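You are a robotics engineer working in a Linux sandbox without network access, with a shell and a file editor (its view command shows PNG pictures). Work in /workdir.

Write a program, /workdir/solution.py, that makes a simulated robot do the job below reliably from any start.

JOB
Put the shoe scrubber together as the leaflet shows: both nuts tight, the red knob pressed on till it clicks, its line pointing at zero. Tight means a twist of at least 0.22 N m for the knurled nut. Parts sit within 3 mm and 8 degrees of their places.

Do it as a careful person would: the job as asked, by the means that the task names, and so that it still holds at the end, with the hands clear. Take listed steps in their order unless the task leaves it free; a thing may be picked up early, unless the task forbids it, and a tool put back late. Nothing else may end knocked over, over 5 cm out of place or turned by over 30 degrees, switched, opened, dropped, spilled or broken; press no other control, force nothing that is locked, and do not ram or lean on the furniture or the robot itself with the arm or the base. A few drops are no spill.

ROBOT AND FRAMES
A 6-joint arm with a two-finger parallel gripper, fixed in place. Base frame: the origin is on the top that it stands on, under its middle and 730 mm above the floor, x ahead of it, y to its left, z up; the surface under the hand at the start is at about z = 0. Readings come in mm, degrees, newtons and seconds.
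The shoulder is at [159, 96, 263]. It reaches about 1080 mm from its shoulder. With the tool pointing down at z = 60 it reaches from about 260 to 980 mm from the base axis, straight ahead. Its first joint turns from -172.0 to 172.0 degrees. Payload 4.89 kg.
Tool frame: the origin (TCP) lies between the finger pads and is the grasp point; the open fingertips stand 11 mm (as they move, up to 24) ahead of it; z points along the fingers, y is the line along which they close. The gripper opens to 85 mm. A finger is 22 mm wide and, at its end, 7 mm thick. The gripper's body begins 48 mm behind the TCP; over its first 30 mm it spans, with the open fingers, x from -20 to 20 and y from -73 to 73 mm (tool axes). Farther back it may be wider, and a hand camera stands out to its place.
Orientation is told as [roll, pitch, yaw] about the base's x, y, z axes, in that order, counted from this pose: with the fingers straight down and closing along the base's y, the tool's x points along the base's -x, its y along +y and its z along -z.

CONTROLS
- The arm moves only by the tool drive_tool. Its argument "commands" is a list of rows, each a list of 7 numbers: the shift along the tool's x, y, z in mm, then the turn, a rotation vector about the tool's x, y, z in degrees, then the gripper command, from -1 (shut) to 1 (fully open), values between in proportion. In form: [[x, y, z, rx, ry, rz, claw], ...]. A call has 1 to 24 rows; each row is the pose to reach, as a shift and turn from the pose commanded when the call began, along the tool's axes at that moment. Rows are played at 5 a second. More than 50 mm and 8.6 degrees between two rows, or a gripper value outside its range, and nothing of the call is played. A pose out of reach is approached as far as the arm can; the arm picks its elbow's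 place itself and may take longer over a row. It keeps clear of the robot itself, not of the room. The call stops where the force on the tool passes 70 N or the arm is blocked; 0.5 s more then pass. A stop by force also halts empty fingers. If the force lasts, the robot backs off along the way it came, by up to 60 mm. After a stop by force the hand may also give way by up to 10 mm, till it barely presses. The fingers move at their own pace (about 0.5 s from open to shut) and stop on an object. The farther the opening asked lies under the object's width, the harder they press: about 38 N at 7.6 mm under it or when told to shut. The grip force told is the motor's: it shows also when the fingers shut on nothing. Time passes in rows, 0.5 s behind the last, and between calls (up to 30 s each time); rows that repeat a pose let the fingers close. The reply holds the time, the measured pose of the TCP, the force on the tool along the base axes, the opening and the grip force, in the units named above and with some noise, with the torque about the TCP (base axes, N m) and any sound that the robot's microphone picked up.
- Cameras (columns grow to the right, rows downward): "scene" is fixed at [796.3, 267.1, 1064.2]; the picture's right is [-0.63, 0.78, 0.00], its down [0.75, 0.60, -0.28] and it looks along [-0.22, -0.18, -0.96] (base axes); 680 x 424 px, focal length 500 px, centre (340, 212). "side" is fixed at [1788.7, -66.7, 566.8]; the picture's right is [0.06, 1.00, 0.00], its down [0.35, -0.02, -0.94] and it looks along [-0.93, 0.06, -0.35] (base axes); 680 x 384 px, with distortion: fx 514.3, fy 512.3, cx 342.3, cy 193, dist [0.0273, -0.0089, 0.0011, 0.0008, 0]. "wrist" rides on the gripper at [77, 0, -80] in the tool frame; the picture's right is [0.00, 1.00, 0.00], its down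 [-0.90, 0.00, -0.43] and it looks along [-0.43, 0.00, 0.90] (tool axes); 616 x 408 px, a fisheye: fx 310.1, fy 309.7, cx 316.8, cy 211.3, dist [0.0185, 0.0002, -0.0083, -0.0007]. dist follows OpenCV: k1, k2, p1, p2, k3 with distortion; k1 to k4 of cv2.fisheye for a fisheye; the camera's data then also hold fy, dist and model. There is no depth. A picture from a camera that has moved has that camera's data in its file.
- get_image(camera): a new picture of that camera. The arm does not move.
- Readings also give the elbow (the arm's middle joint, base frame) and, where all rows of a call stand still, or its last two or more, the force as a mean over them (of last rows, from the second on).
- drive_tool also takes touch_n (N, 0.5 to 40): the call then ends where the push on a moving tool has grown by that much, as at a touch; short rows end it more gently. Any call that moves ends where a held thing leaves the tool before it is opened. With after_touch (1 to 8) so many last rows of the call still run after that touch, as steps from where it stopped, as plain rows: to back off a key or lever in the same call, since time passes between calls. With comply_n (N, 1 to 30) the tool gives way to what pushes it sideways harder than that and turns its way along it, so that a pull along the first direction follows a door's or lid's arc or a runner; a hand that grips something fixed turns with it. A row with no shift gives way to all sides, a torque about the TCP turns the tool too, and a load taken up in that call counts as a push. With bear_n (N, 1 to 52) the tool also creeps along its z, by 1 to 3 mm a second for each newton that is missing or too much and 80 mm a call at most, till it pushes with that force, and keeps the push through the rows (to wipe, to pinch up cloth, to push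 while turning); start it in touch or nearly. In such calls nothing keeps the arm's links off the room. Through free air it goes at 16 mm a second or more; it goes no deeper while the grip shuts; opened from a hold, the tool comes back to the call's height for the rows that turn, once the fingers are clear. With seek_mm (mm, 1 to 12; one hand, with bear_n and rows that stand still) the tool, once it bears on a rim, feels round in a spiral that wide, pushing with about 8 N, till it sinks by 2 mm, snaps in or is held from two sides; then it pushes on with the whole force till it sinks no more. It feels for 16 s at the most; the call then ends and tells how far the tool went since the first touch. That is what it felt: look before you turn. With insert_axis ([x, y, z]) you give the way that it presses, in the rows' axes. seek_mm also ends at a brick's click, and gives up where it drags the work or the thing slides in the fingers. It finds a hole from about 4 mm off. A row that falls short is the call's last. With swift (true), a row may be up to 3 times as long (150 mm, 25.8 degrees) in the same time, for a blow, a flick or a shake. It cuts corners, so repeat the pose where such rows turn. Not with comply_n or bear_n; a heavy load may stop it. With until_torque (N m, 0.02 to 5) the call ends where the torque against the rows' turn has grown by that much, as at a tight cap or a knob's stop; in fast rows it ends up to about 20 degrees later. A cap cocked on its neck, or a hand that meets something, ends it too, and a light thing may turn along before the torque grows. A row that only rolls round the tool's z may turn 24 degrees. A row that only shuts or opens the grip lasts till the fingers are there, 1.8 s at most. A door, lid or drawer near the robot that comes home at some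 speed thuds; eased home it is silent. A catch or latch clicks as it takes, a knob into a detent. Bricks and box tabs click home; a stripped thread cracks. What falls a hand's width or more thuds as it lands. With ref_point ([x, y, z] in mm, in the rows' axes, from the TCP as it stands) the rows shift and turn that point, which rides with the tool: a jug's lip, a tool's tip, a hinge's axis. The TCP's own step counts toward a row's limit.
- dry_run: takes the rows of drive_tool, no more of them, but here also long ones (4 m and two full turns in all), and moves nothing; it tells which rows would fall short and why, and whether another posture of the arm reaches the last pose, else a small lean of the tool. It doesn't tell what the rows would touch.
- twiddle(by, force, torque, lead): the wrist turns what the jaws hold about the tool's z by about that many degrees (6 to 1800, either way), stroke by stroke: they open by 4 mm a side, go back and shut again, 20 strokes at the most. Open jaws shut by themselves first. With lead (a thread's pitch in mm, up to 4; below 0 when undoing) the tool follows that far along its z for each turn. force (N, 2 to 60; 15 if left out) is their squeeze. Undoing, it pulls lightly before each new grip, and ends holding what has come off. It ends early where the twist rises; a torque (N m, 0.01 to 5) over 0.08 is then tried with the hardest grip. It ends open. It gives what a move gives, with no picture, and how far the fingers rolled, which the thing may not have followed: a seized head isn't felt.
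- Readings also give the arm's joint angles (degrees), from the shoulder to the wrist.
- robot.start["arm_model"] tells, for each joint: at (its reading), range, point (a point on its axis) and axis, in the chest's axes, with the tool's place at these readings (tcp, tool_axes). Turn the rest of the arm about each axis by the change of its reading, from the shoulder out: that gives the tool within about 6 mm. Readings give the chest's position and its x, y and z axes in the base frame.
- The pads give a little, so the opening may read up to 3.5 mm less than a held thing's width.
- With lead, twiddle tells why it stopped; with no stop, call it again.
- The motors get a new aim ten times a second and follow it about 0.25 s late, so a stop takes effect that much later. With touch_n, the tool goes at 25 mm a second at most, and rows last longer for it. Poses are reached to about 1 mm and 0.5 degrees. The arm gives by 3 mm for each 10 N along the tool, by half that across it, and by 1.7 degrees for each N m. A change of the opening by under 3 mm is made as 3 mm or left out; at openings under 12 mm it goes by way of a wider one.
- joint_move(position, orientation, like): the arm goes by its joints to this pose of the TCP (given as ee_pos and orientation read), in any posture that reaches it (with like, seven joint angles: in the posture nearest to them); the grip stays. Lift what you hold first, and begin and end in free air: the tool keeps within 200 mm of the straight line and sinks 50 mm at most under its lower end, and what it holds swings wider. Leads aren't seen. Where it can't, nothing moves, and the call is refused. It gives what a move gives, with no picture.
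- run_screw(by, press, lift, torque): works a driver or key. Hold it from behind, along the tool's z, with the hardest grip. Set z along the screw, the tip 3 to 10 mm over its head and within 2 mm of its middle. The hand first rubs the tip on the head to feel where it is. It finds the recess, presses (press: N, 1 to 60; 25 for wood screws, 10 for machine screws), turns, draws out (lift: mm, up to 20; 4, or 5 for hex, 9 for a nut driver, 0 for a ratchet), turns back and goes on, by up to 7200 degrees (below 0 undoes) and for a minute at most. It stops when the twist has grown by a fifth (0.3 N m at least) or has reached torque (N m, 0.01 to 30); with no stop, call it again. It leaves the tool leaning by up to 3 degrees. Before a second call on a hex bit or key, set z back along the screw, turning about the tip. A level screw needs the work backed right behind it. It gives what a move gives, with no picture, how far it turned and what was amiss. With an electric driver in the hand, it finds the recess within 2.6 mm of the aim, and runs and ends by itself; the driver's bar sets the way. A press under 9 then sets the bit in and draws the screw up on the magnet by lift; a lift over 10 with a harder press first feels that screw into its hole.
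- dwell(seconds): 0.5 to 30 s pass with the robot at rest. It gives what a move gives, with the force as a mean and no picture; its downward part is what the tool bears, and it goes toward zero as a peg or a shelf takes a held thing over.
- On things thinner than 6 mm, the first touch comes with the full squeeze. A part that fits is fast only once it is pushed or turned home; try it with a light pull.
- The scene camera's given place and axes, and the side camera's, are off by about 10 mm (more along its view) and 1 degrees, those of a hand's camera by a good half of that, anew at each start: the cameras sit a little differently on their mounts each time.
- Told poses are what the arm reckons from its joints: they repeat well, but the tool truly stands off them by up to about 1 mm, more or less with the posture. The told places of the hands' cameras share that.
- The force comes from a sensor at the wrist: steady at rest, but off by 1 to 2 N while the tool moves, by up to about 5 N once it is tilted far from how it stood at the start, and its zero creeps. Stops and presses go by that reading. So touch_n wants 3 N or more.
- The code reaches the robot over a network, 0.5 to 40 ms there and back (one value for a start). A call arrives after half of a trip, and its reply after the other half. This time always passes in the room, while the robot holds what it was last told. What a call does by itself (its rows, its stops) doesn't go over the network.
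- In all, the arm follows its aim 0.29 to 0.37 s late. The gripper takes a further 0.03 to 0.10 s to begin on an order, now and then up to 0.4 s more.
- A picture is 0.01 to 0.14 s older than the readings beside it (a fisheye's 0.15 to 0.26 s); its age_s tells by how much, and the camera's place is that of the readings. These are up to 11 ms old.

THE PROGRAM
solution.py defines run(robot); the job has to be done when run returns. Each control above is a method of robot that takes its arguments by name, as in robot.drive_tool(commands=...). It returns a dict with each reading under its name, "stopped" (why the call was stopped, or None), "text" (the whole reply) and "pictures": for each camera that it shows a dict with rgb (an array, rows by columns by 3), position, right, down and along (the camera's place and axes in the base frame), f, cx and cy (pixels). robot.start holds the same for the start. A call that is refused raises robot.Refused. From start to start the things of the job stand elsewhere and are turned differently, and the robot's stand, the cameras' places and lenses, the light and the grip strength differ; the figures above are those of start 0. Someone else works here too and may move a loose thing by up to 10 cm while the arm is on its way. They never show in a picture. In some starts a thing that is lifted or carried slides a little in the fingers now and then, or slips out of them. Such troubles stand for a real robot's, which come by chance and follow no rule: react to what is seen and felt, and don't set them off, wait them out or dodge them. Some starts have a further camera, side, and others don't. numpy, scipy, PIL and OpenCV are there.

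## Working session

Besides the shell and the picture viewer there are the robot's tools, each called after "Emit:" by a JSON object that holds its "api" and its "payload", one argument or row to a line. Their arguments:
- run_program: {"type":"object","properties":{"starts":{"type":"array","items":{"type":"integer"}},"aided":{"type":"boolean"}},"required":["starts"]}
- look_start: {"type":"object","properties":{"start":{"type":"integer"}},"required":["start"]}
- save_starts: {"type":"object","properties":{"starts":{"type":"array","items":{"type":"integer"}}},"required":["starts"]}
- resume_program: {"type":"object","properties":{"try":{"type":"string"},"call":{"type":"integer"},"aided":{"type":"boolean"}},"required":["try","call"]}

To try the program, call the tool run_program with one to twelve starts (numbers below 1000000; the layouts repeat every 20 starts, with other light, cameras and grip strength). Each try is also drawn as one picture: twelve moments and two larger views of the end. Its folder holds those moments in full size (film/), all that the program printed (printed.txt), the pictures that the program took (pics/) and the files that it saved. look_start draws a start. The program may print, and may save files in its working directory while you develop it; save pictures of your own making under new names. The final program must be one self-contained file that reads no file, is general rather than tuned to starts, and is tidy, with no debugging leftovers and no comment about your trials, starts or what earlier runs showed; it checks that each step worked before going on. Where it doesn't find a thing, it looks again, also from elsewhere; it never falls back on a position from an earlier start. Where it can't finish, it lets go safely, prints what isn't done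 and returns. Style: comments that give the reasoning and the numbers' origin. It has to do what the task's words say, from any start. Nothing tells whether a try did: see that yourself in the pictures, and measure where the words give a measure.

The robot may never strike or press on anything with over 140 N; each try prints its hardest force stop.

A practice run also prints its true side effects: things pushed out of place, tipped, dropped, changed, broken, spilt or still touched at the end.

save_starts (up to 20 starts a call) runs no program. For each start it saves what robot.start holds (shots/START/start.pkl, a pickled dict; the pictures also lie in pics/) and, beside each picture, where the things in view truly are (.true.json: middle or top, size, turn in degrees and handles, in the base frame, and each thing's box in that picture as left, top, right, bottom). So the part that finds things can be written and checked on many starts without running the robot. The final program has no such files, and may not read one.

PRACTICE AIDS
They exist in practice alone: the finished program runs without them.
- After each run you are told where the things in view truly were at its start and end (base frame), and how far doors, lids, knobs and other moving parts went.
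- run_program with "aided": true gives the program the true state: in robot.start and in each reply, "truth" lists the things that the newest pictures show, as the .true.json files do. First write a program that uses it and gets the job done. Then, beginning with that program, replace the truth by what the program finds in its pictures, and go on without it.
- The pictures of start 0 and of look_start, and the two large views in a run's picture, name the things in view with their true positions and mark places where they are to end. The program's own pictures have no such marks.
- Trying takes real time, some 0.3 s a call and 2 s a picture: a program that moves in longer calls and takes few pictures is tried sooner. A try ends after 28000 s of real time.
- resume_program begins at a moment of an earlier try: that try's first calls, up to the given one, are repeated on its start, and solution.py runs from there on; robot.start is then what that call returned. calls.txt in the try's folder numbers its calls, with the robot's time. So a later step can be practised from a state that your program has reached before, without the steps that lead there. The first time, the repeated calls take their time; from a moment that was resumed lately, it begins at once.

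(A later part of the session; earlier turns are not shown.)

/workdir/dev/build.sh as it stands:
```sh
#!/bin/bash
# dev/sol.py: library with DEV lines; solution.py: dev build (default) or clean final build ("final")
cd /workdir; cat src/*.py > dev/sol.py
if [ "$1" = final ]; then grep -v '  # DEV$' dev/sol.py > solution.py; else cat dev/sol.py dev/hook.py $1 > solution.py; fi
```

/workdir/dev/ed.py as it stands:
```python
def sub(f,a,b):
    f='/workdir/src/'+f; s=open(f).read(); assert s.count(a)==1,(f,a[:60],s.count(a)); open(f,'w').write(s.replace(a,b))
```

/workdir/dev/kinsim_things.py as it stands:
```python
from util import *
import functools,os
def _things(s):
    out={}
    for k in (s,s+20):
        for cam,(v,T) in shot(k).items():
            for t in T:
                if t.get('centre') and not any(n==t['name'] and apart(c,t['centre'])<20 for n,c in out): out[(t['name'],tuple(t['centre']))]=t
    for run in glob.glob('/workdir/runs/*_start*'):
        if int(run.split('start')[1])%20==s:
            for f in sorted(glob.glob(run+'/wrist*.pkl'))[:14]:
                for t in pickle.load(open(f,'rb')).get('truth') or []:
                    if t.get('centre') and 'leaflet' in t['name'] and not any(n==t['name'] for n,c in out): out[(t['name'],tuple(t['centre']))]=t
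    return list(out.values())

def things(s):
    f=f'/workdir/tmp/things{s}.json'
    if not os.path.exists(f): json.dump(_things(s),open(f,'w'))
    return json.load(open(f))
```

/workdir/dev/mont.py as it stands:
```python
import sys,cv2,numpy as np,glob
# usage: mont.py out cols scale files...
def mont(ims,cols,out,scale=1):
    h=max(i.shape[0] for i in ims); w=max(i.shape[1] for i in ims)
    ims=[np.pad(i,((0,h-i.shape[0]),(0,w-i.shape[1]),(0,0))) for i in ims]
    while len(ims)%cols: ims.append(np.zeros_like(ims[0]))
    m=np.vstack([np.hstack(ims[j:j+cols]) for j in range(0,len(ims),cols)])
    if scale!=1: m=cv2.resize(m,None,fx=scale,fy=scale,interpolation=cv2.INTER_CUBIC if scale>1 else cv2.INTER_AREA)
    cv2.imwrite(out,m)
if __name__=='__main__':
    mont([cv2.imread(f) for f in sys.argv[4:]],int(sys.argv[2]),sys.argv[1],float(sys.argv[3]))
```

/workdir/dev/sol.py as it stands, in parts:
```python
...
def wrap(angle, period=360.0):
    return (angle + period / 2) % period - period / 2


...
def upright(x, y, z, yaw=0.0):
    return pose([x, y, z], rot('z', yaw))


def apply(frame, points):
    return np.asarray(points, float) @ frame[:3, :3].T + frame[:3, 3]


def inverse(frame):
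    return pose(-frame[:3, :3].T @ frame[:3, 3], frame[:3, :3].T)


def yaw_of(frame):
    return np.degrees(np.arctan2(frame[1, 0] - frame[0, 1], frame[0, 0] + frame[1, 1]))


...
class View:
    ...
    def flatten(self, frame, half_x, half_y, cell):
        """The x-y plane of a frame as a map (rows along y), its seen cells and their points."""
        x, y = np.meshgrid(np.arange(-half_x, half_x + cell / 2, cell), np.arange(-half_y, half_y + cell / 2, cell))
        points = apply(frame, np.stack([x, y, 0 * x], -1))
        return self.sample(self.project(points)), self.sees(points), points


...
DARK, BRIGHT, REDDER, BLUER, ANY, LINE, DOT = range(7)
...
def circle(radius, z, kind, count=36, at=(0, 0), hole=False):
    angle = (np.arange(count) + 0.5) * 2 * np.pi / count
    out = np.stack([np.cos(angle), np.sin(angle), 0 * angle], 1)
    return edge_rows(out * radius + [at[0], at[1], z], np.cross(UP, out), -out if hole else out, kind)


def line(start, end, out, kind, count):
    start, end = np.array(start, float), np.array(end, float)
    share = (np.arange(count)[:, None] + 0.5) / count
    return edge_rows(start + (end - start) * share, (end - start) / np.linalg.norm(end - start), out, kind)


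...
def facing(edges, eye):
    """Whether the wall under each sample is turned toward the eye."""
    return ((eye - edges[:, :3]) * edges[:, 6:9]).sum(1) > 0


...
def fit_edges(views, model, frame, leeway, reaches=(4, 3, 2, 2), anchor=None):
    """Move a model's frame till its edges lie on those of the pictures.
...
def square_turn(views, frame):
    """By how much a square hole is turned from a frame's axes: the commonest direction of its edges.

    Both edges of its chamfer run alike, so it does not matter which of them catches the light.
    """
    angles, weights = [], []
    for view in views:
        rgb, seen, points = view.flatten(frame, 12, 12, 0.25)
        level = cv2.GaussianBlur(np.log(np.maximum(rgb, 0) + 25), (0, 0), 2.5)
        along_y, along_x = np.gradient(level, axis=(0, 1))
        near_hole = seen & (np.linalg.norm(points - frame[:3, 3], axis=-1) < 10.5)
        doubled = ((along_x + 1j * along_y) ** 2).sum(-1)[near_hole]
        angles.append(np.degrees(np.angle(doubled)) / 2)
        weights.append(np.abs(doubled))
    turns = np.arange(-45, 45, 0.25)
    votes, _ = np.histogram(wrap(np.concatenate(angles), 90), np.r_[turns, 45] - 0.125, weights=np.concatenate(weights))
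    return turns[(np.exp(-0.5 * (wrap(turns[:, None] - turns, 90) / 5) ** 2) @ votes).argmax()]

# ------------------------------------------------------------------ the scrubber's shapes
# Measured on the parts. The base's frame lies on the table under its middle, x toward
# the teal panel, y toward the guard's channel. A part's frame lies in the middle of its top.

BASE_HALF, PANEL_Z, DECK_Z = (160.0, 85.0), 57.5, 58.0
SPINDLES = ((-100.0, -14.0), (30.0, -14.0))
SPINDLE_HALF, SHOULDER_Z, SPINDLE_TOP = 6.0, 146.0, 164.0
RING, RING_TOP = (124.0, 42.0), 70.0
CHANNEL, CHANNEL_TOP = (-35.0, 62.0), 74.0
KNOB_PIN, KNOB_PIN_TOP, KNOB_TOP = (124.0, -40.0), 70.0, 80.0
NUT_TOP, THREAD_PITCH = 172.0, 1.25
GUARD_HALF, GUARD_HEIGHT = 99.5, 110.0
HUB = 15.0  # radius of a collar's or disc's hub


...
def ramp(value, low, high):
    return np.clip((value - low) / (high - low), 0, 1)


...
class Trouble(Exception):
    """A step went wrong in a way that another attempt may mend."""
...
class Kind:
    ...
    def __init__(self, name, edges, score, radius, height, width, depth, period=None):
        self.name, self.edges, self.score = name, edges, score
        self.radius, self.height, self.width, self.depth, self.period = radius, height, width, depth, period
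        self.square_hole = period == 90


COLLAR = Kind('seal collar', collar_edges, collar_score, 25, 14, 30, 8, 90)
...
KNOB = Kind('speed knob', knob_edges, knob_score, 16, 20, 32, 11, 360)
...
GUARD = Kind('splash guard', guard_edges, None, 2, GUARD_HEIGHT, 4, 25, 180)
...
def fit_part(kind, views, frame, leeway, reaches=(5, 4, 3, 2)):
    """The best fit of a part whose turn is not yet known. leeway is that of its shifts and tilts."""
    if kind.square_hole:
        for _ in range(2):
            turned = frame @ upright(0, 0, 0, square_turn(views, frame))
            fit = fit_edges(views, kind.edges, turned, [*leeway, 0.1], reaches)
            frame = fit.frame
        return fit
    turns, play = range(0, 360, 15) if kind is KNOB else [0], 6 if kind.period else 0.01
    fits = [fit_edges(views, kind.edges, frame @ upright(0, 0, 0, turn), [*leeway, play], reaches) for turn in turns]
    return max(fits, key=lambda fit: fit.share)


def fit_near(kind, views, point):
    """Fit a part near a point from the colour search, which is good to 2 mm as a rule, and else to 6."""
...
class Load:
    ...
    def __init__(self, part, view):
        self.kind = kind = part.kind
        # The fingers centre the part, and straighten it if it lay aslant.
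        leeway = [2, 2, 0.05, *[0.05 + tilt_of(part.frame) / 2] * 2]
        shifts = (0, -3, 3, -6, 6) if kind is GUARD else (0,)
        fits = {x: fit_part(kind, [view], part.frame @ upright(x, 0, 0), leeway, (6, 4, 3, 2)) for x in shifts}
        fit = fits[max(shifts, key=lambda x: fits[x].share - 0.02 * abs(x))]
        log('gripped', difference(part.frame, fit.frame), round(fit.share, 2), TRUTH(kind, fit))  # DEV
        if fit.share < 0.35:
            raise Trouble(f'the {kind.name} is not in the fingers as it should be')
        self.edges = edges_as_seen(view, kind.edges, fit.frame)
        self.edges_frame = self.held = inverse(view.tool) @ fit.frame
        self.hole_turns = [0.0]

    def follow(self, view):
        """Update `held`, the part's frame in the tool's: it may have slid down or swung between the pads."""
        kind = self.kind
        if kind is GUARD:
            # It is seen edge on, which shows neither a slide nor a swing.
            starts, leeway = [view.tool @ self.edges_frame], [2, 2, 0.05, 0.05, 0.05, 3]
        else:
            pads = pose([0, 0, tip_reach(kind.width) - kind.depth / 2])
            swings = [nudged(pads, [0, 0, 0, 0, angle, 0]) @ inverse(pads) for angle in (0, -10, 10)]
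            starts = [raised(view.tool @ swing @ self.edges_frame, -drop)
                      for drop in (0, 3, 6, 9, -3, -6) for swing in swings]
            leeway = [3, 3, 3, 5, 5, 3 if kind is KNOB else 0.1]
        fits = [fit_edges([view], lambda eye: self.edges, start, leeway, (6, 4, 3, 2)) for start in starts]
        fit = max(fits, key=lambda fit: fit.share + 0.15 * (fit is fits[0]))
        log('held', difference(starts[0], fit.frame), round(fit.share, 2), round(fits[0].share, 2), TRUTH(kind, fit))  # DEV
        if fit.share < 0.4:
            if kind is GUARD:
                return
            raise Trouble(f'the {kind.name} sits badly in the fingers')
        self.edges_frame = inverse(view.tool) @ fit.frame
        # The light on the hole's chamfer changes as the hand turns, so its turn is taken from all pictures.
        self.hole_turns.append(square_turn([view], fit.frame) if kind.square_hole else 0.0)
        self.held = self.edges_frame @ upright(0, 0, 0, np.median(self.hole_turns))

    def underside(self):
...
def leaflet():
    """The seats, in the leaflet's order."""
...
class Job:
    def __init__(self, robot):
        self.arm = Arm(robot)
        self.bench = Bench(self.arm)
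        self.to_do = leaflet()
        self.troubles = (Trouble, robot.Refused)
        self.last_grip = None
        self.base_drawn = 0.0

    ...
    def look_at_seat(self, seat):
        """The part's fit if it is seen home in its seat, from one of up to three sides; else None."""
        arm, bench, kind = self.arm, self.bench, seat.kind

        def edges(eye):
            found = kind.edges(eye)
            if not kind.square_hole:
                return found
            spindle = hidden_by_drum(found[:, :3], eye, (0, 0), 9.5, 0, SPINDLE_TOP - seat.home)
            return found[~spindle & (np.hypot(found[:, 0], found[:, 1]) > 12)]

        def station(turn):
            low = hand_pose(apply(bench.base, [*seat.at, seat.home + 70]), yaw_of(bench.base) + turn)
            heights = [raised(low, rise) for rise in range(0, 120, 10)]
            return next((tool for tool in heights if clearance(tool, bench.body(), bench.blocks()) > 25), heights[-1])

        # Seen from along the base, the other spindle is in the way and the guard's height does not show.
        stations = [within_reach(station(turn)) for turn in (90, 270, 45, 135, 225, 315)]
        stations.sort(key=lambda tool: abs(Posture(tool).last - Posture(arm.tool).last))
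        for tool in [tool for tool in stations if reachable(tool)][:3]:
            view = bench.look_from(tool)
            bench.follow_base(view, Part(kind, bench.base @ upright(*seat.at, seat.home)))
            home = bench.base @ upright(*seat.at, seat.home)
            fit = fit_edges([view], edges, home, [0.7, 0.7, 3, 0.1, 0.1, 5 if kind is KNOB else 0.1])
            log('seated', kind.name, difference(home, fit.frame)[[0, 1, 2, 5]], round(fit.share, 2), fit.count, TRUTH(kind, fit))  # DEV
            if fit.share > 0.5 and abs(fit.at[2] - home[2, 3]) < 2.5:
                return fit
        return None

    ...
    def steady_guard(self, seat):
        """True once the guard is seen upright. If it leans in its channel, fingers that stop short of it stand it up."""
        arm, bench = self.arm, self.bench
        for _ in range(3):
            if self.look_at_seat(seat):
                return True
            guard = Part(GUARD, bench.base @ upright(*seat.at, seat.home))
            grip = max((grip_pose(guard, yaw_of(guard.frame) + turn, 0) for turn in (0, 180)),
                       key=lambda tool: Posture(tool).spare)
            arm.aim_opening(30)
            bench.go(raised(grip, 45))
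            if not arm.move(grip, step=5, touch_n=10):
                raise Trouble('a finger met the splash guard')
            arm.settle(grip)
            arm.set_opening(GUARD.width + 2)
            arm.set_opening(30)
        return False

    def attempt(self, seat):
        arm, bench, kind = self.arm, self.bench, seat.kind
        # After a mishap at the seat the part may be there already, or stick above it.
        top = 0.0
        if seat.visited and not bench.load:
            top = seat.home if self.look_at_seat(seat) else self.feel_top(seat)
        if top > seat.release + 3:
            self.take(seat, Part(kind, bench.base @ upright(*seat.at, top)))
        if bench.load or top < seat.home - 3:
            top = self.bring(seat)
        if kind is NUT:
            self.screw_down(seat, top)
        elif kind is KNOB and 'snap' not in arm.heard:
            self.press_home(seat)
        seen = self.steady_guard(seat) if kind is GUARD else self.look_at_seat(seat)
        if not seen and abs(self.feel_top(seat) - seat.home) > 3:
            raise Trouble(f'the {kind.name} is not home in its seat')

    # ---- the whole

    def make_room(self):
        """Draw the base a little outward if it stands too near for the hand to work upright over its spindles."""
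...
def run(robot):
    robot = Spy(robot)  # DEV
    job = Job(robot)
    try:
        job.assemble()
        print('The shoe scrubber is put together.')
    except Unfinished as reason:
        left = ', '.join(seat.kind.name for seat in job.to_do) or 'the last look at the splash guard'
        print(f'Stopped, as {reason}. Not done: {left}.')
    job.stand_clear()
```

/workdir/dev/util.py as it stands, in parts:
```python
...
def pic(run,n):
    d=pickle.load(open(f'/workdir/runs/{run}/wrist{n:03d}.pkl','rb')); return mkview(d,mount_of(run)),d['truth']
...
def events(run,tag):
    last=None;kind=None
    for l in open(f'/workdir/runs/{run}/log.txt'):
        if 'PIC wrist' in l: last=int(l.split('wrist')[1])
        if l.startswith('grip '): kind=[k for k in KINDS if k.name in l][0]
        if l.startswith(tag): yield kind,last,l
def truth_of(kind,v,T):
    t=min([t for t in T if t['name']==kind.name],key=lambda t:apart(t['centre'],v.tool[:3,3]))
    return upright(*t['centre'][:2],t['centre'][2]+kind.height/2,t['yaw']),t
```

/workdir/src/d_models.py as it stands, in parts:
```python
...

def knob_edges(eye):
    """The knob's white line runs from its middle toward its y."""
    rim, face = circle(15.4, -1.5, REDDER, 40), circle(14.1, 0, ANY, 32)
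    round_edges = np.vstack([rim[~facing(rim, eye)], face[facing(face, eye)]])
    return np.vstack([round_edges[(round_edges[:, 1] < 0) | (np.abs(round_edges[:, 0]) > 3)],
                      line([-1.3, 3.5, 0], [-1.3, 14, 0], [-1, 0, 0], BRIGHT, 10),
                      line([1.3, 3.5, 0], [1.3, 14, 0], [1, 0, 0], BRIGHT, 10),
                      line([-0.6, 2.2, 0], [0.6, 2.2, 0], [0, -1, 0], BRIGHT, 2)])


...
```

```bash
cd /workdir; cat dev/util.py; cat dev/stats.py; cat dev/kinsim.py; ls runs | tail -30; df -h /workdir | tail -1
```

```text
import sys; sys.path.insert(0,'/workdir/dev')
from sol import *
import pickle,glob,json,time
from mont import mont
np.set_printoptions(suppress=True,linewidth=200,precision=2,legacy='1.25')
def load(run,pat='wrist*.pkl'): return [pickle.load(open(f,'rb')) for f in sorted(glob.glob(f'/workdir/runs/{run}/{pat}'))]
def mkview(d,he=np.zeros(6)): return View(d['pic'],pose(d['p'],d['R']) if d['pic'].get('model')=='fisheye' else None,d.get('w') or d.get('r',{}).get('width',85),he)
def draw(view,frame,model,s=2,crop=None,found=True,im=None):
    im=cv2.resize(view.rgb[...,::-1],None,fx=s,fy=s,interpolation=cv2.INTER_CUBIC) if im is None else im
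    e=model(apply(inverse(frame),view.eye)); P=apply(frame,e[:,:3]); ok=view.sees(P); uv=view.project(P)
    for p,o in zip(uv,ok): cv2.circle(im,tuple(int(round(v*16)) for v in (p+.5)*s-.5),16,(0,255,0) if o else (0,0,255),-1,cv2.LINE_AA,4)
    if crop:
        c=((view.project(frame[:3,3])+.5)*s).astype(int); im=np.pad(im,((crop,crop),(crop,crop),(0,0))); c=np.clip(c,0,[im.shape[1]-2*crop,im.shape[0]-2*crop])
        im=im[c[1]:c[1]+2*crop,c[0]:c[0]+2*crop].copy()
    return im
def shot(s):
    st=pickle.load(open(f'/workdir/shots/{s}/start.pkl','rb')); out={}
    for cam,p in st['pictures'].items():
        T=json.load(open(f'/workdir/shots/{s}/pics/000_{cam}.true.json')); T=T if isinstance(T,list) else T['things']
        tool=pose(st['ee_pos'],rot('xyz',st['orientation'])@FINGERS_DOWN) if cam=='wrist' else None
        out[cam]=(View(p,tool),T)
    return out
def true_frame(t): return upright(*t['centre'][:2],0 if t['name']=='scrubber base' else t['foot_top_z'][1],t['yaw'])
def mount_of(run):
    for l in open(f'/workdir/runs/{run}/log.txt'):
        if l.startswith('mount'): m=np.array(l[l.index('[')+1:l.index(']')].split(),float)
    return m
def pic(run,n):
    d=pickle.load(open(f'/workdir/runs/{run}/wrist{n:03d}.pkl','rb')); return mkview(d,mount_of(run)),d['truth']
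KINDS=(COLLAR,BLUE,YELLOW,WHITE,NUT,KNOB,CUP,GUARD)
def events(run,tag):
    last=None;kind=None
    for l in open(f'/workdir/runs/{run}/log.txt'):
        if 'PIC wrist' in l: last=int(l.split('wrist')[1])
        if l.startswith('grip '): kind=[k for k in KINDS if k.name in l][0]
        if l.startswith(tag): yield kind,last,l
def truth_of(kind,v,T):
    t=min([t for t in T if t['name']==kind.name],key=lambda t:apart(t['centre'],v.tool[:3,3]))
    return upright(*t['centre'][:2],t['centre'][2]+kind.height/2,t['yaw']),t
import sys,re,glob,numpy as np,collections
np.set_printoptions(suppress=True,precision=2,linewidth=200)
def nums(s): return [float(x) for x in re.findall(r'-?\d+\.?\d*(?:e-?\d+)?',s)]
S=collections.defaultdict(list); F=collections.defaultdict(list); H=collections.defaultdict(list); M=collections.defaultdict(list); T=[]
for f in sorted(sum([glob.glob(f'/workdir/runs/{p}*/log.txt') for p in sys.argv[1:]],[])):
    kind='?'; nf=0; run=f.split('/')[-2]
    for l in open(f):
        if l.startswith('grip '): kind=l.split()[1]+' '+l.split()[2]
        if l.startswith('seated'): n=nums(l); S[' '.join(l.split()[1:3])].append(n[:6])
        if l.startswith('feed'): nf+=1
        elif nf and not l.startswith('  #'): F[kind].append(nf); nf=0
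        if l.startswith('held') and 'ERR' in l: n=nums(l); H[kind].append(n[6:7]+n[8:12])
        if l.startswith('measure') and 'ERR' in l: n=nums(l); M[kind].append([n[4],n[7],*n[8:12]])
        if l.startswith('tighten'): T.append(nums(l)[:3]+['stopped' in l])
        if l.startswith(('TROUBLE','felt')): print(run,l.strip())
for k,s in S.items():
    s=np.array(s); print(k,'| seated n',len(s),'share',np.percentile(s[:,4],[0,10,50]),'dz',np.percentile(s[:,2],[0,50,100]),'| feeds',sorted(F[k])[-6:],'of',len(F[k]))
    if H[k]: h=np.array(H[k]); m=np.array(M[k]); print('     held share',np.percentile(h[:,0],[0,10]),'xy',np.percentile(np.hypot(h[:,1],h[:,2]),[50,90]),'z',np.percentile(h[:,3],[10,50,90]),'yaw',np.percentile(abs(h[:,4]),[90,100]),'| measure share',np.percentile(m[:,0],[0,10]),np.percentile(m[:,1],[0,10]),'z',np.median(m[:,4]))
print('tighten',[(int(t[0]),t[2],int(t[3])) for t in T])
# kinematic dry run of the whole job on true layouts; reports clearances to leaflet, clutter, parts, window, mast
from util import *
import sol, types, collections
sol.log=lambda *a:None; sol.TRUTH=lambda *a:''
from kinsim_things import things
def stack():
    f=sys._getframe(); o=[]
    while f and len(o)<2:
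        if 'sol' in f.f_code.co_filename and f.f_code.co_name not in('play','move','travel','go','look_from','persist'): o.insert(0,f.f_code.co_name)
        f=f.f_back
    return o
class Fake:
    class Refused(Exception): pass
    def __init__(s,n):
        s.start=pickle.load(open(f'/workdir/shots/{n}/start.pkl','rb')); s.tool=pose(s.start['ee_pos'],rot('xyz',s.start['orientation'])@FINGERS_DOWN); s.w=85; s.trace=[]; s.rows=0
    def reply(s,**k):
        return dict(ee_pos=s.tool[:3,3],orientation=Rotation.from_matrix(s.tool[:3,:3]@FINGERS_DOWN).as_euler('xyz',degrees=True),width=s.w,force=[0,0,0],wrist_torque=[0,0,0],**{'stopped':None,**k})
    def drive_tool(s,commands,**o):
        t0=s.tool; assert len(commands)<=24
        for r in commands:
            t=nudged(t0,r[:6]); d=difference(s.tool,t); assert np.linalg.norm(d[:3])<50 and np.linalg.norm(d[3:])<8.6,d
            w=(r[6]+1)*42.5; k=s.job.to_do[0].kind if s.job.to_do else CUP
            s.w=w if w>0 else (12 if s.job.bench.stacks[0]==DECK_Z and abs(t[2,3]-133)<6 else k.width)
            s.tool=t; s.note(); s.rows+=1
        return s.reply(stopped='x' if o.get('touch_n')==5 or 'until_torque' in o else None,heard='snap' if len(commands)==3 and abs(commands[0][2]-2)<.3 else '')
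    def note(s):
        b=s.job.bench; import sys
        s.trace.append((s.tool,s.w,b.load and (b.load.kind,b.load.held),list(s.left),'/'.join(stack()),len(s.job.to_do)))
    def twiddle(s,**k):
        t=s.tool
        for a in (30,60,90,0): s.tool=nudged(t,[0,0,0,0,0,a]); s.note()
        return s.reply(stopped='x')
    def dry_run(s,commands): return {'text':'' if all(reachable(nudged(s.tool,r[:6]),-2) for r in commands) else 'fall short'}
    def get_image(s,camera): return {'pictures':{camera:s.start['pictures'][camera]}}
def sim(n):
    L=n%20; T=things(L); K={k.name:k for k in KINDS}; base=[true_frame([t for t in T if t['name']=='scrubber base'][0])]
    r=Fake(n); r.left=[Part(K[t['name']],true_frame(t)) for t in T if t['name'] in K]; assert len(r.left)==13,len(r.left)
    job=r.job=Job(r); bench=job.bench
    sol.fit_edges=lambda views,model,frame,*a,**k:Fit(frame,1,100); sol.square_turn=lambda *a:0; sol.edges_as_seen=lambda *a:None
    sol.calibrate=lambda v:(np.zeros(6),999); sol.search_base=lambda *a:(1,base[0] if bench.base is None else bench.base)
    def survey(spot,floor):
        for a in(-45,45): bench.look_down_on(spot,a)
        seen=[p for p in r.left if apart(p.at,spot)<240]; bench.loose=seen+[p for p in bench.loose if p not in seen]; return seen
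    bench.survey=survey
    class L2(sol._Load):
        def __init__(s,part,view): super().__init__(part,view); r.left[:]=[p for p in r.left if p is not part]
    sol.Load=L2
    job.assemble(); job.stand_clear()
    worst=collections.defaultdict(lambda:(1e9,''))
    def note(k,v,w):
        if v<worst[k][0]: worst[k]=(v,w)
    leaf=[t for t in T if 'leaflet' in t['name']]; other=[t for t in T if t['name'] not in K and not any(w in t['name'] for w in('leaflet','tray','base'))]
    for tool,w,load,left,where,todo in r.trace:
        where=f'{where}:{13-todo}'; P=hand_points(w)
        if load:
            k,held=load; P=np.vstack([P,apply(held,np.linspace([-99,0,-110],[99,0,-110],15) if k is GUARD else circle(k.radius,-k.height,0,16)[:,:3])])
        for t in leaf: 
            q=apply(inverse(upright(*t['centre'][:2],0,t['yaw']))@tool,P); side=np.maximum(np.abs(q[:,0])-210,0)
            d=np.max([(-(q[:,1]+96)*265+q[:,2]*130)/295,((q[:,1]-96)*265+q[:,2]*40)/268,q[:,2]-265],0)
            note('leaf',np.where(side>0,np.hypot(side,np.maximum(d,0)),d).min(),where)
        for t in other:
            z=t.get('size') or [260,260,2*t['centre'][2]]
            note('clutter',clearance(tool,P,[Block(upright(*t['centre'][:2],0,t.get('yaw',0)),t['centre'][2]+z[2]/2,0,(z[0]/2,z[1]/2))]),where+t['name'])
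        far=[p.block() for p in left if apart(p.at,tool[:3,3])>(30 if p.kind is not GUARD else 40)]
        if far: note('parts',clearance(tool,P,far),where)
        a=Posture(tool); note('reach',a.spare,where); note('j1',117+a.first,where)
        sh=AXIS+137*heading(a.first+90); el=sh-a.elbow_back*heading(a.first); arm=np.linspace(sh,el,12)
        note('mast',min(apart(p,AXIS+[-140,-170,0]) for p in arm)-60-20,where)
        if L in(3,6,11,16): note('window',(arm[:,0]-AXIS[0]).min()+177,where)
        if L in(0,1,4,5,8,19): note('window',252-((arm-AXIS)@heading(141)).max(),where)
    print(n,'rows',r.rows,'' if leaf else 'NOLEAF',' | '.join(f'{k} {v:.0f}'+(f' {w}' if v<{'reach':0,'parts':8}.get(k,30) else '') for k,(v,w) in worst.items()),flush=True)
sol._Load=sol.Load
for n in map(int,sys.argv[1:]):
    try: sim(n)
    except Exception as e:
        import traceback; print(n,'EXC',traceback.format_exc()[-500:])
017_start21
017_start35
017_start38
018_start21
018_start35
018_start38
019_start102
019_start103
019_start104
019_start105
019_start106
019_start107
019_start108
019_start109
019_start110
019_start116
019_start118
019_start119
020_start120
020_start124
020_start126
020_start129
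020_start130
020_start131
020_start132
020_start133
020_start134
020_start137
021_start129
022_start129
/dev/vda        252G  5.4G   76G   7% /
```

```bash
cd /workdir; dev/build.sh; cd dev; cat > evknob.py <<'EOF'
from util import *
import sol
for run in sorted(r.split('/')[-1] for r in glob.glob('/workdir/runs/0[12]*')):
    if not run.startswith(('018','019','020')): continue
    try: ev=[(n,l) for tag in('gripped','held','seated') for k,n,l in events(run,tag) if k is KNOB]
    except Exception as e: continue
    out=[]
    for n,l in ev:
        try: v,T=pic(run,n); f,t=truth_of(KNOB,v,T)
        except Exception as e: continue
        f0=fit_edges([v],knob_edges,f,[2,2,2,.05,.05,6],(6,4,3,2)).frame
        fits=[fit_edges([v],knob_edges,f0@upright(0,0,0,a),[.3,.3,.3,.05,.05,6],(5,4,3,2)) for a in range(0,360,15)]
        b=max(fits,key=lambda x:x.share); o=max((x.share for x in fits if abs(wrap(x.yaw-b.yaw))>6),default=0)
        out.append(f'{l[0]}{wrap(b.yaw-t["yaw"]):+.1f}/{b.share:.2f}/{o:.2f}')
    print(run,' '.join(out),flush=True)
EOF
python evknob.py
```

```text
018_start21 
018_start35 h+1.0/0.90/0.50 h+0.1/0.90/0.62 h+0.3/0.90/0.56 s+1.2/0.96/0.63
018_start38 
019_start102 
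019_start103 h+0.1/0.88/0.48 h+0.3/0.90/0.49 h+0.5/0.88/0.52 h+0.4/0.92/0.56 s-1.8/0.91/0.54
019_start104 
019_start105 h-0.5/0.90/0.52 h-0.1/0.94/0.51 h+0.1/0.89/0.58 h-0.8/0.91/0.55 s-2.3/0.93/0.54
019_start106 
019_start107 
019_start108 h+1.0/0.85/0.50 h+0.5/0.84/0.50 h+1.2/0.90/0.50 h+1.2/0.90/0.51 s-0.8/0.89/0.53
019_start109 
019_start110 
019_start116 
019_start118 
019_start119 h-0.4/0.96/0.60 h+0.7/0.93/0.55 h-1.3/0.93/0.62 h-0.1/0.98/0.68 s-0.7/0.98/0.61
020_start120 
020_start124 g-1.6/0.72/0.55 h+3.8/0.77/0.52 h-2.1/0.70/0.57 h+2.9/0.67/0.64 s+4.7/0.65/0.63
020_start126 g+0.7/0.79/0.54 h+0.8/0.82/0.56 h+0.1/0.90/0.53 h+0.7/0.96/0.57 s-0.7/0.93/0.60
020_start129 g+1.2/0.93/0.58 h+1.2/0.79/0.41 h+0.4/1.00/0.62 h+1.3/1.00/0.67 s+1.1/0.95/0.58
020_start130 g-1.3/0.95/0.56 h-0.9/0.93/0.58 h-0.4/0.84/0.57 h-1.3/0.84/0.51 s-0.9/0.98/0.61
020_start131 g+0.1/0.90/0.59 h+0.5/0.92/0.56 h-0.2/0.88/0.60 h+0.5/0.87/0.60 s-0.7/0.93/0.58
020_start132 
020_start133 
020_start134 g+0.9/0.94/0.57 h-0.1/0.94/0.60 h+0.7/0.88/0.54 h-0.8/0.90/0.62 s-0.2/0.89/0.58
020_start137 g-0.4/0.90/0.57 h+0.0/0.90/0.56 h+0.9/0.95/0.66 h+1.5/0.77/0.54 s-0.2/0.91/0.58
```

```bash
cd /workdir/dev; cat > t1.py <<'EOF'
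from util import *
ims=[]
for run in ('020_start124','020_start126','020_start129'):
    ev=[(n,l) for tag in('measure','gripped','held','seated') for k,n,l in events(run,tag) if k is KNOB]
    row=[]
    for n,l in ev[-6:]:
        v,T=pic(run,n); f,t=truth_of(KNOB,v,T)
        f0=fit_edges([v],knob_edges,f,[2,2,2,.05,.05,6],(6,4,3,2)).frame
        rgb,seen,_=v.flatten(f0,20,20,0.2); row.append(np.clip(rgb,0,255).astype(np.uint8)[::-1,:,::-1])
    ims.append(np.hstack(row))
cv2.imwrite('/workdir/tmp/a.png',np.vstack(ims))
EOF
python t1.py
```

```text
(no output)
```

View /workdir/tmp/a.png

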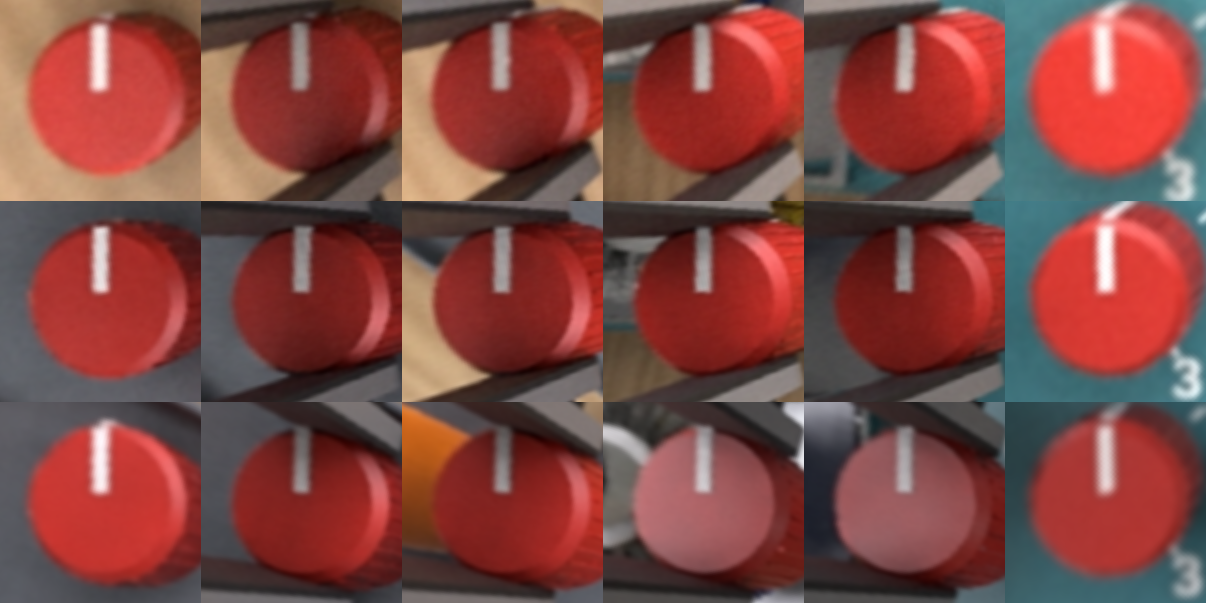

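```bash
cd /workdir/dev; cat > evknob.py <<'EOF'
from util import *
import sol
def line_turn(views,frame):
    total=0
    for view in views:
        rgb,seen,points=view.flatten(frame,13,13,0.25)
        own=apply(inverse(frame),points); z=own[...,0]+1j*own[...,1]; inside=seen&(np.abs(z)<13)
        pale=rgb[...,1:].sum(-1)/(rgb[...,0]+8)
        lo,hi=np.percentile(pale[inside],[50,99]); w=ramp(pale,(lo+hi)/2,hi)*inside
        total+=(w*z).sum()
    return wrap(np.degrees(np.angle(total))-90)
for run in sorted(r.split('/')[-1] for r in glob.glob('/workdir/runs/0[12]*')):
    if not run.startswith(('018','019','020')): continue
    try: ev=[(n,l) for tag in('measure','gripped','held','seated') for k,n,l in events(run,tag) if k is KNOB]
    except Exception as e: continue
    out=[]
    for n,l in ev:
        try: v,T=pic(run,n); f,t=truth_of(KNOB,v,T)
        except Exception as e: continue
        f0=fit_edges([v],knob_edges,f@upright(0,0,0,25),[2,2,2,.05,.05,.01],(6,4,3,2)).frame
        a=line_turn([v],f0); f1=f0@upright(0,0,0,a)
        b=square_turn([v],f1)
        out.append(f'{l[0]}{wrap(yaw_of(f1)-t["yaw"]):+.1f}/{wrap(yaw_of(f1)+b-t["yaw"]):+.1f}')
    if out: print(run,' '.join(out),flush=True)
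EOF
python evknob.py
```

```text
018_start35 m-1.0/+0.5 m-0.1/+0.1 h+1.1/-0.4 h+2.1/+0.6 h+1.9/+0.1 s-0.2/+0.0
019_start103 m-2.4/+0.1 m-0.1/+0.1 h-0.1/-0.3 h+0.3/-0.4 h+0.5/-0.0 h+0.2/-0.1 s-1.0/-0.5
019_start105 m-0.7/-0.2 m-1.5/-0.0 h-0.2/+0.1 h-0.3/+0.5 h+0.3/+0.6 h+0.9/+1.2 s-0.3/-0.1
019_start108 m-0.6/-1.4 m-0.1/-0.3 h+0.7/-1.8 h+0.4/-1.9 h+1.6/-1.9 h+1.6/-1.2 s-0.1/-0.9
019_start119 m-0.5/+0.8 m-0.9/-0.4 h+0.4/+0.6 h+0.3/+0.6 h-0.7/-0.5 h-0.9/-0.4 s-1.0/+0.2
020_start124 m+0.8/-1.0 m+0.5/-0.5 g+0.1/-0.9 h+1.4/-1.1 h-0.4/-2.6 h+0.0/-2.7 s+0.4/-0.1
020_start126 m-0.7/+0.1 m-0.2/-0.4 g-0.0/-0.8 h+0.8/-0.9 h+0.1/-1.4 h+0.7/-0.8 s-0.4/+0.9
020_start129 m-1.1/-0.4 m-0.1/+0.1 g+0.9/+3.4 h+0.6/+2.3 h+1.3/+1.8 h+1.1/+2.4 s-1.5/+0.7
020_start130 m+2.3/-0.7 m+0.1/-0.7 g+0.5/+0.3 h+0.6/+0.6 h+0.2/-0.6 h-0.8/+0.4 s-1.7/-0.7
020_start131 m-0.2/-0.7 m-0.6/-0.6 g+0.0/-0.2 h+0.8/+0.3 h+0.4/+0.2 h+0.9/-0.1 s-0.9/-0.2
020_start134 m-0.9/-0.2 m-0.5/-0.2 g+0.3/+1.0 h+0.1/+0.3 h+0.9/-0.1 h-1.9/-1.4 s-0.1/-0.6
020_start137 m+0.6/-0.9 m-0.0/-0.3 g+0.3/-0.9 h+0.7/-0.3 h+1.0/-4.0 h+0.0/-3.7 s+0.2/+0.5
```

```bash
cd /workdir/dev; cat > e1.py <<'EOF'
from ed import sub
sub('c_fit.py','''    return turns[(np.exp(-0.5 * (wrap(turns[:, None] - turns, 90) / 5) ** 2) @ votes).argmax()]
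''','''    return turns[(np.exp(-0.5 * (wrap(turns[:, None] - turns, 90) / 5) ** 2) @ votes).argmax()]


def line_turn(views, frame):
    """By how much the knob's white line is turned from a frame's y: the way to the pale spots on its red face."""
    total = 0j
    for view in views:
        rgb, seen, points = view.flatten(frame, 13, 13, 0.25)
        spots = apply(inverse(frame), points) @ [1, 1j, 0]
        face = seen & (np.abs(spots) < 13)
        if face.any():
            pale = rgb[face][:, 1:].sum(1) / (rgb[face][:, 0] + 8)
            red, white = np.percentile(pale, [50, 99])
            total += ramp(pale, (red + white) / 2, white + 0.01) @ spots[face]
    return wrap(np.degrees(np.angle(total)) - 90)
''')
sub('g_bench.py','''        self.square_hole = period == 90
''','''        self.square_hole = period == 90
        self.turn = {90: square_turn, 360: line_turn}.get(period)
''')
sub('g_bench.py','''    if kind.square_hole:
        for _ in range(2):
            turned = frame @ upright(0, 0, 0, square_turn(views, frame))
            fit = fit_edges(views, kind.edges, turned, [*leeway, 0.1], reaches)
            frame = fit.frame
        return fit
    turns, play = range(0, 360, 15) if kind is KNOB else [0], 6 if kind.period else 0.01
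    fits = [fit_edges(views, kind.edges, frame @ upright(0, 0, 0, turn), [*leeway, play], reaches) for turn in turns]
    return max(fits, key=lambda fit: fit.share)
''','''    if not kind.turn:
        return fit_edges(views, kind.edges, frame, [*leeway, 6 if kind is GUARD else 0.01], reaches)
    # Its turn shows better once its middle is known, and the other way round.
    for _ in range(2 if kind.square_hole else 3):
        fit = fit_edges(views, kind.edges, frame @ upright(0, 0, 0, kind.turn(views, frame)), [*leeway, 0.1], reaches)
        frame = fit.frame
    return fit
''')
sub('g_bench.py','''        self.hole_turns = [0.0]
''','''        self.turns = [0.0]
''')
sub('g_bench.py','''        # The light on the hole's chamfer changes as the hand turns, so its turn is taken from all pictures.
        self.hole_turns.append(square_turn([view], fit.frame) if kind.square_hole else 0.0)
        self.held = self.edges_frame @ upright(0, 0, 0, np.median(self.hole_turns))
''','''        self.turns.append(kind.turn([view], fit.frame) if kind.turn else 0.0)
        # The light on a hole's chamfer changes as the hand turns, so its turn is taken from all pictures.
        self.held = self.edges_frame @ upright(0, 0, 0, np.median(self.turns) if kind.square_hole else self.turns[-1])
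''')
sub('h_job.py','''            fit = fit_edges([view], edges, home, [0.7, 0.7, 3, 0.1, 0.1, 5 if kind is KNOB else 0.1])
''','''            turned = home @ upright(0, 0, 0, line_turn([view], home)) if kind is KNOB else home
            fit = fit_edges([view], edges, turned, [0.7, 0.7, 3, 0.1, 0.1, 5 if kind is KNOB else 0.1])
''')
sub('h_job.py','''            raise Trouble(f'the {kind.name} is not home in its seat')
''','''            raise Trouble(f'the {kind.name} is not home in its seat')
        # Once it has clicked the knob no longer turns, and pulling at it would lift the loose base.
        if kind is KNOB and seen and abs(wrap(seen.yaw - yaw_of(bench.base))) > 8:
            self.faults.append("the knob's line does not point at zero")
''')
sub('h_job.py','''        self.to_do = leaflet()
''','''        self.to_do, self.faults = leaflet(), []
''')
sub('h_job.py','''        print('The shoe scrubber is put together.')
''','''        print(', but '.join(['The shoe scrubber is put together', *job.faults]) + '.')
''')
sub('h_job.py','''        """True once the guard is seen upright. If it leans in its channel, fingers that stop short of it stand it up."""''',
'''        """True once the guard is seen upright. If it leans, fingers that stop just short of it stand it up."""''')
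EOF
python e1.py; cd ..; dev/build.sh; cd dev; cat > evknob.py <<'EOF'
from util import *
import sol,re
rng=np.random.default_rng(0)
for run in sorted(r.split('/')[-1] for r in glob.glob('/workdir/runs/0[12]*')):
    if not run.startswith(('019','020')): continue
    try: ev=[(n,l) for tag in('measure','gripped','held','seated') for k,n,l in events(run,tag) if k is KNOB]+[(n,l) for k,n,l in events(run,'  seen speed')]
    except Exception as e: continue
    out=[]
    for n,l in ev:
        try: v,T=pic(run,n); f,t=truth_of(KNOB,v,T)
        except Exception as e: continue
        g=f@upright(*rng.normal(0,1.3,2),0,rng.uniform(0,360))
        if l.startswith('  seen'): fit=fit_near(KNOB,[pic(run,n-1)[0],v],g[:3,3])
        else: fit=fit_part(KNOB,[v],g,[2,2,.05,.05,.05],(6,4,3,2))
        out.append(f'{l[0]}{wrap(fit.yaw-t["yaw"]):+.1f}/{fit.share:.2f}')
    if out: print(run,' '.join(out[:12]),flush=True)
EOF
python evknob.py; sed -i 's/sol.square_turn=lambda \*a:0;/sol.square_turn=sol.line_turn=lambda *a:0; [setattr(k,"turn",k.turn and sol.square_turn) for k in KINDS];/' kinsim.py; python kinsim.py 0 12 13 18
```

```text
019_start102  +2.5/0.96  +1.0/0.96  -0.0/0.93  +4.2/0.96  -0.3/0.85  +1.9/0.88  +0.3/0.94  +1.7/0.90
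019_start103 m+0.8/0.91 m-1.1/0.91 h-6.4/0.59 h+8.4/0.47 h-5.1/0.64 h+18.3/0.28 s+7.8/0.54  +0.9/0.97  +0.5/1.00  -0.6/0.93  +2.3/0.95  -1.9/0.99
019_start104  +1.3/0.93  -2.6/0.88
019_start105 m+1.6/0.93 m-0.5/0.88 h-9.5/0.43 h+7.9/0.54 h+2.4/0.85 h+6.4/0.62 s-2.2/0.91  -2.2/0.99  -2.3/0.99  +1.1/0.99  -2.6/1.00  -15.7/0.68
019_start106  +0.4/0.91  -0.4/1.00  -2.0/1.00
019_start107  -1.7/0.96  -1.4/0.97  -0.3/0.98  -1.6/0.92
019_start108 m-1.3/0.95 m-1.6/0.88 h+9.7/0.31 h-12.5/0.38 h+7.5/0.41 h+2.5/0.87 s+0.5/0.86  -3.7/0.96  +0.1/0.97  +1.9/0.93  -2.4/0.86  +0.7/0.95
019_start109  +0.9/0.82  +2.3/0.76  +1.3/0.83
019_start116  -4.3/0.81  +0.9/0.81
019_start118  -1.4/0.95  +0.1/0.97  -2.1/0.95  -3.3/0.93
019_start119 m+0.4/1.00 m+0.7/0.91 h-4.6/0.67 h-6.0/0.47 h-0.4/0.91 h-1.6/0.98 s+1.0/0.96  +2.2/0.97  -0.3/0.85  +10.6/0.80  -1.4/0.91
020_start120  +0.1/0.95  -1.2/0.99  -1.4/0.79  +0.2/0.94  -1.1/0.92  +1.5/0.94  +0.1/1.00  +0.3/0.91  +1.1/0.75
020_start124 m+14.8/0.44 m+19.4/0.33 g-0.2/0.91 h+1.6/0.72 h+0.5/0.76 h+0.6/0.80 s+51.5/0.32  -0.2/0.74  +2.4/0.74  +1.1/0.70  +2.3/0.73  +5.0/0.68
020_start126 m-2.1/0.93 m-1.8/0.95 g-0.6/0.86 h+0.8/0.79 h+70.1/0.25 h+0.9/0.91 s-1.0/0.93  +2.4/0.99  +0.4/1.00  -1.5/1.00  +0.8/0.92  +2.2/0.91
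020_start129 m+5.3/0.57 m-0.1/0.89 g+11.0/0.28 h-9.7/0.35 h+16.9/0.27 h-1.2/0.78 s+12.7/0.39  -5.5/0.81  -1.0/0.74  -2.4/0.78  +0.1/0.88  +3.1/0.68
020_start130 m+1.0/0.93 m-0.0/0.86 g-2.7/0.69 h+10.3/0.58 h-0.4/0.79 h-6.7/0.61 s-1.2/0.98  -2.5/0.88  -4.4/0.88  +0.9/0.95
020_start131 m+1.8/0.89 m+0.5/0.95 g-9.5/0.42 h+9.7/0.41 h+8.5/0.56 h+15.7/0.09 s-2.0/0.91  +1.8/0.96  -0.4/1.00  +4.5/0.94  -0.7/0.99  +0.5/0.96
020_start134 m+0.7/0.98 m-0.6/0.95 g+10.3/0.46 h+8.3/0.62 h-1.3/0.73 h-4.0/0.67 s-0.5/0.89  -1.1/0.89  -1.3/0.97  -1.1/0.86  -2.8/0.89  -1.3/0.77
020_start137 m-2.6/0.91 m+0.7/0.93 g+0.7/0.53 h+9.7/0.54 h-1.2/0.89 h-0.5/0.84 s-0.4/0.91  +0.2/1.00  -2.2/0.93  -1.2/0.99  +0.9/1.00  +1.4/0.95
0 rows 2061  leaf 12 assemble/rise:0 | clutter 46 | parts 19 | reach 9 | j1 71 | mast 167 | window 107
12 rows 2057  leaf 112 | parts 17 | reach 5 | j1 15 bring/take:11 | mast 158
13 rows 2024  leaf 81 | parts 17 | reach 5 | j1 25 find/look_down_on:11 | mast 190
18 rows 2277  leaf 35 | clutter 50 | parts 18 | reach 4 | j1 9 bring/take:11 | mast 151
```

```bash
cd /workdir/dev; cat > e1.py <<'EOF'
from ed import sub
sub('g_bench.py','''    if not kind.turn:
        return fit_edges(views, kind.edges, frame, [*leeway, 6 if kind is GUARD else 0.01], reaches)
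    # Its turn shows better once its middle is known, and the other way round.
    for _ in range(2 if kind.square_hole else 3):
        fit = fit_edges(views, kind.edges, frame @ upright(0, 0, 0, kind.turn(views, frame)), [*leeway, 0.1], reaches)
        frame = fit.frame
    return fit
''','''    if kind is KNOB:
        frame = fit_edges(views, knob_rim, frame, [*leeway, 0.01], reaches).frame
    # A turn shows better once the middle is known, and the other way round.
    for _ in range(2 if kind.turn else 1):
        turned = frame @ upright(0, 0, 0, kind.turn(views, frame) if kind.turn else 0)
        fit = fit_edges(views, kind.edges, turned, [*leeway, 6 if kind in (KNOB, GUARD) else 0.1], reaches)
        frame = fit.frame
    return fit
''')
sub('d_models.py','''def knob_edges(eye):
    """The knob's white line runs from its middle toward its y."""
    rim, face = circle(15.4, -1.5, REDDER, 40), circle(14.1, 0, ANY, 32)
    round_edges = np.vstack([rim[~facing(rim, eye)], face[facing(face, eye)]])
    return np.vstack([round_edges[(round_edges[:, 1] < 0) | (np.abs(round_edges[:, 0]) > 3)],
                      line([-1.3, 3.5, 0], [-1.3, 14, 0], [-1, 0, 0], BRIGHT, 10),
                      line([1.3, 3.5, 0], [1.3, 14, 0], [1, 0, 0], BRIGHT, 10),
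''','''def knob_rim(eye):
    rim, face = circle(15.4, -1.5, REDDER, 40), circle(14.1, 0, ANY, 32)
    return np.vstack([rim[~facing(rim, eye)], face[facing(face, eye)]])


def knob_edges(eye):
    """The knob's white line runs from its middle toward its y."""
    rim = knob_rim(eye)
    return np.vstack([rim[(rim[:, 1] < 0) | (np.abs(rim[:, 0]) > 3)],
                      line([-1.3, 3.5, 0], [-1.3, 14, 0], [-1, 0, 0], BRIGHT, 10),
                      line([1.3, 3.5, 0], [1.3, 14, 0], [1, 0, 0], BRIGHT, 10),
''')
EOF
python e1.py; cd ..; dev/build.sh; cd dev; python evknob.py
```

```text
019_start102  +7.0/0.86  +1.6/0.94  +2.4/0.91  +3.9/0.96  +2.1/0.90  +2.8/0.87  +0.8/0.96  +1.7/0.91
019_start103 m-1.3/0.91 m-0.1/0.91 h-0.2/0.88 h-0.2/0.88 h+0.1/0.86 h+15.2/0.33 s-0.3/0.89  +2.2/0.97  +0.8/1.00  +2.2/0.96  +3.4/0.96  -1.9/0.99
019_start104  +0.7/0.91  +0.4/0.90
019_start105 m-0.5/0.96 m-0.7/0.88 h+0.3/0.86 h-0.0/0.94 h-0.3/0.89 h+0.5/0.90 s-0.4/0.91  -2.6/0.98  -0.7/0.99  +1.3/0.99  -2.8/1.00  -0.8/1.00
019_start106  -1.3/0.93  -0.1/1.00  -0.6/1.00
019_start107  -3.1/0.93  -3.5/0.90  +2.7/0.92  -1.5/0.96
019_start108 m-0.5/0.95 m-0.2/0.86 h+3.3/0.50 h+0.4/0.89 h+1.1/0.88 h+1.2/0.90 s-0.9/0.89  -3.8/0.96  +0.4/0.97  +0.6/0.93  -1.5/0.85  +1.4/0.95
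019_start109  +0.5/0.84  +2.8/0.77  +1.1/0.81
019_start116  -4.2/0.80  -1.7/0.81
019_start118  -0.4/0.96  +0.5/0.97  +1.8/0.99  +0.2/0.94
019_start119 m+0.3/1.00 m-0.1/0.93 h+0.8/0.93 h+0.1/0.91 h-0.3/0.91 h-0.3/0.98 s-0.6/0.95  +4.5/0.91  -2.8/0.88  -2.9/0.79  -1.0/0.90
020_start120  -1.2/0.92  -0.1/0.96  +3.4/0.80  -0.2/0.94  -0.6/0.91  -0.2/0.98  -0.1/1.00  -0.3/0.92  -1.6/0.83
020_start124 m+9.9/0.47 m+1.4/0.75 g+0.6/0.87 h+2.3/0.71 h-1.6/0.70 h+1.1/0.77 s+51.4/0.30  +4.8/0.71  -2.6/0.68  +6.1/0.73  +6.3/0.74  -3.3/0.74
020_start126 m-0.3/0.93 m-0.3/0.93 g-0.4/0.86 h-0.4/0.86 h+70.6/0.27 h+0.8/0.90 s-0.8/0.93  -1.3/0.98  -0.0/1.00  +0.5/1.00  +0.3/0.93  +1.0/0.93
020_start129 m+5.5/0.55 m+0.1/0.88 g+23.0/0.34 h+1.0/0.79 h+2.3/0.95 h+2.7/0.90 s+6.6/0.51  +1.5/0.65  -0.0/0.72  -3.6/0.77  +3.3/0.81  +2.0/0.67
020_start130 m+1.8/0.93 m+1.2/0.82 g-0.5/0.75 h+5.0/0.62 h+1.1/0.74 h-1.1/0.74 s-0.9/0.98  -1.0/0.92  -5.9/0.90  +2.0/0.94
020_start131 m+0.1/0.89 m-0.2/0.93 g+0.1/0.90 h+0.3/0.90 h+0.4/0.84 h+0.3/0.85 s-0.8/0.93  +2.1/0.96  -0.4/1.00  +4.1/0.95  -1.1/1.00  +2.1/0.94
020_start134 m-1.9/0.96 m-0.3/0.96 g+1.0/0.90 h+0.9/0.92 h+1.0/0.75 h-1.1/0.82 s-0.7/0.89  -1.5/0.86  -4.0/0.90  -1.1/0.87  -3.5/0.89  -1.0/0.76
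020_start137 m-0.6/0.93 m+0.0/0.93 g-0.7/0.50 h-0.8/0.81 h+0.3/0.86 h+0.9/0.75 s-0.5/0.91  -0.4/1.00  -2.0/0.95  +0.0/0.99  +0.5/1.00  -0.7/0.96
```

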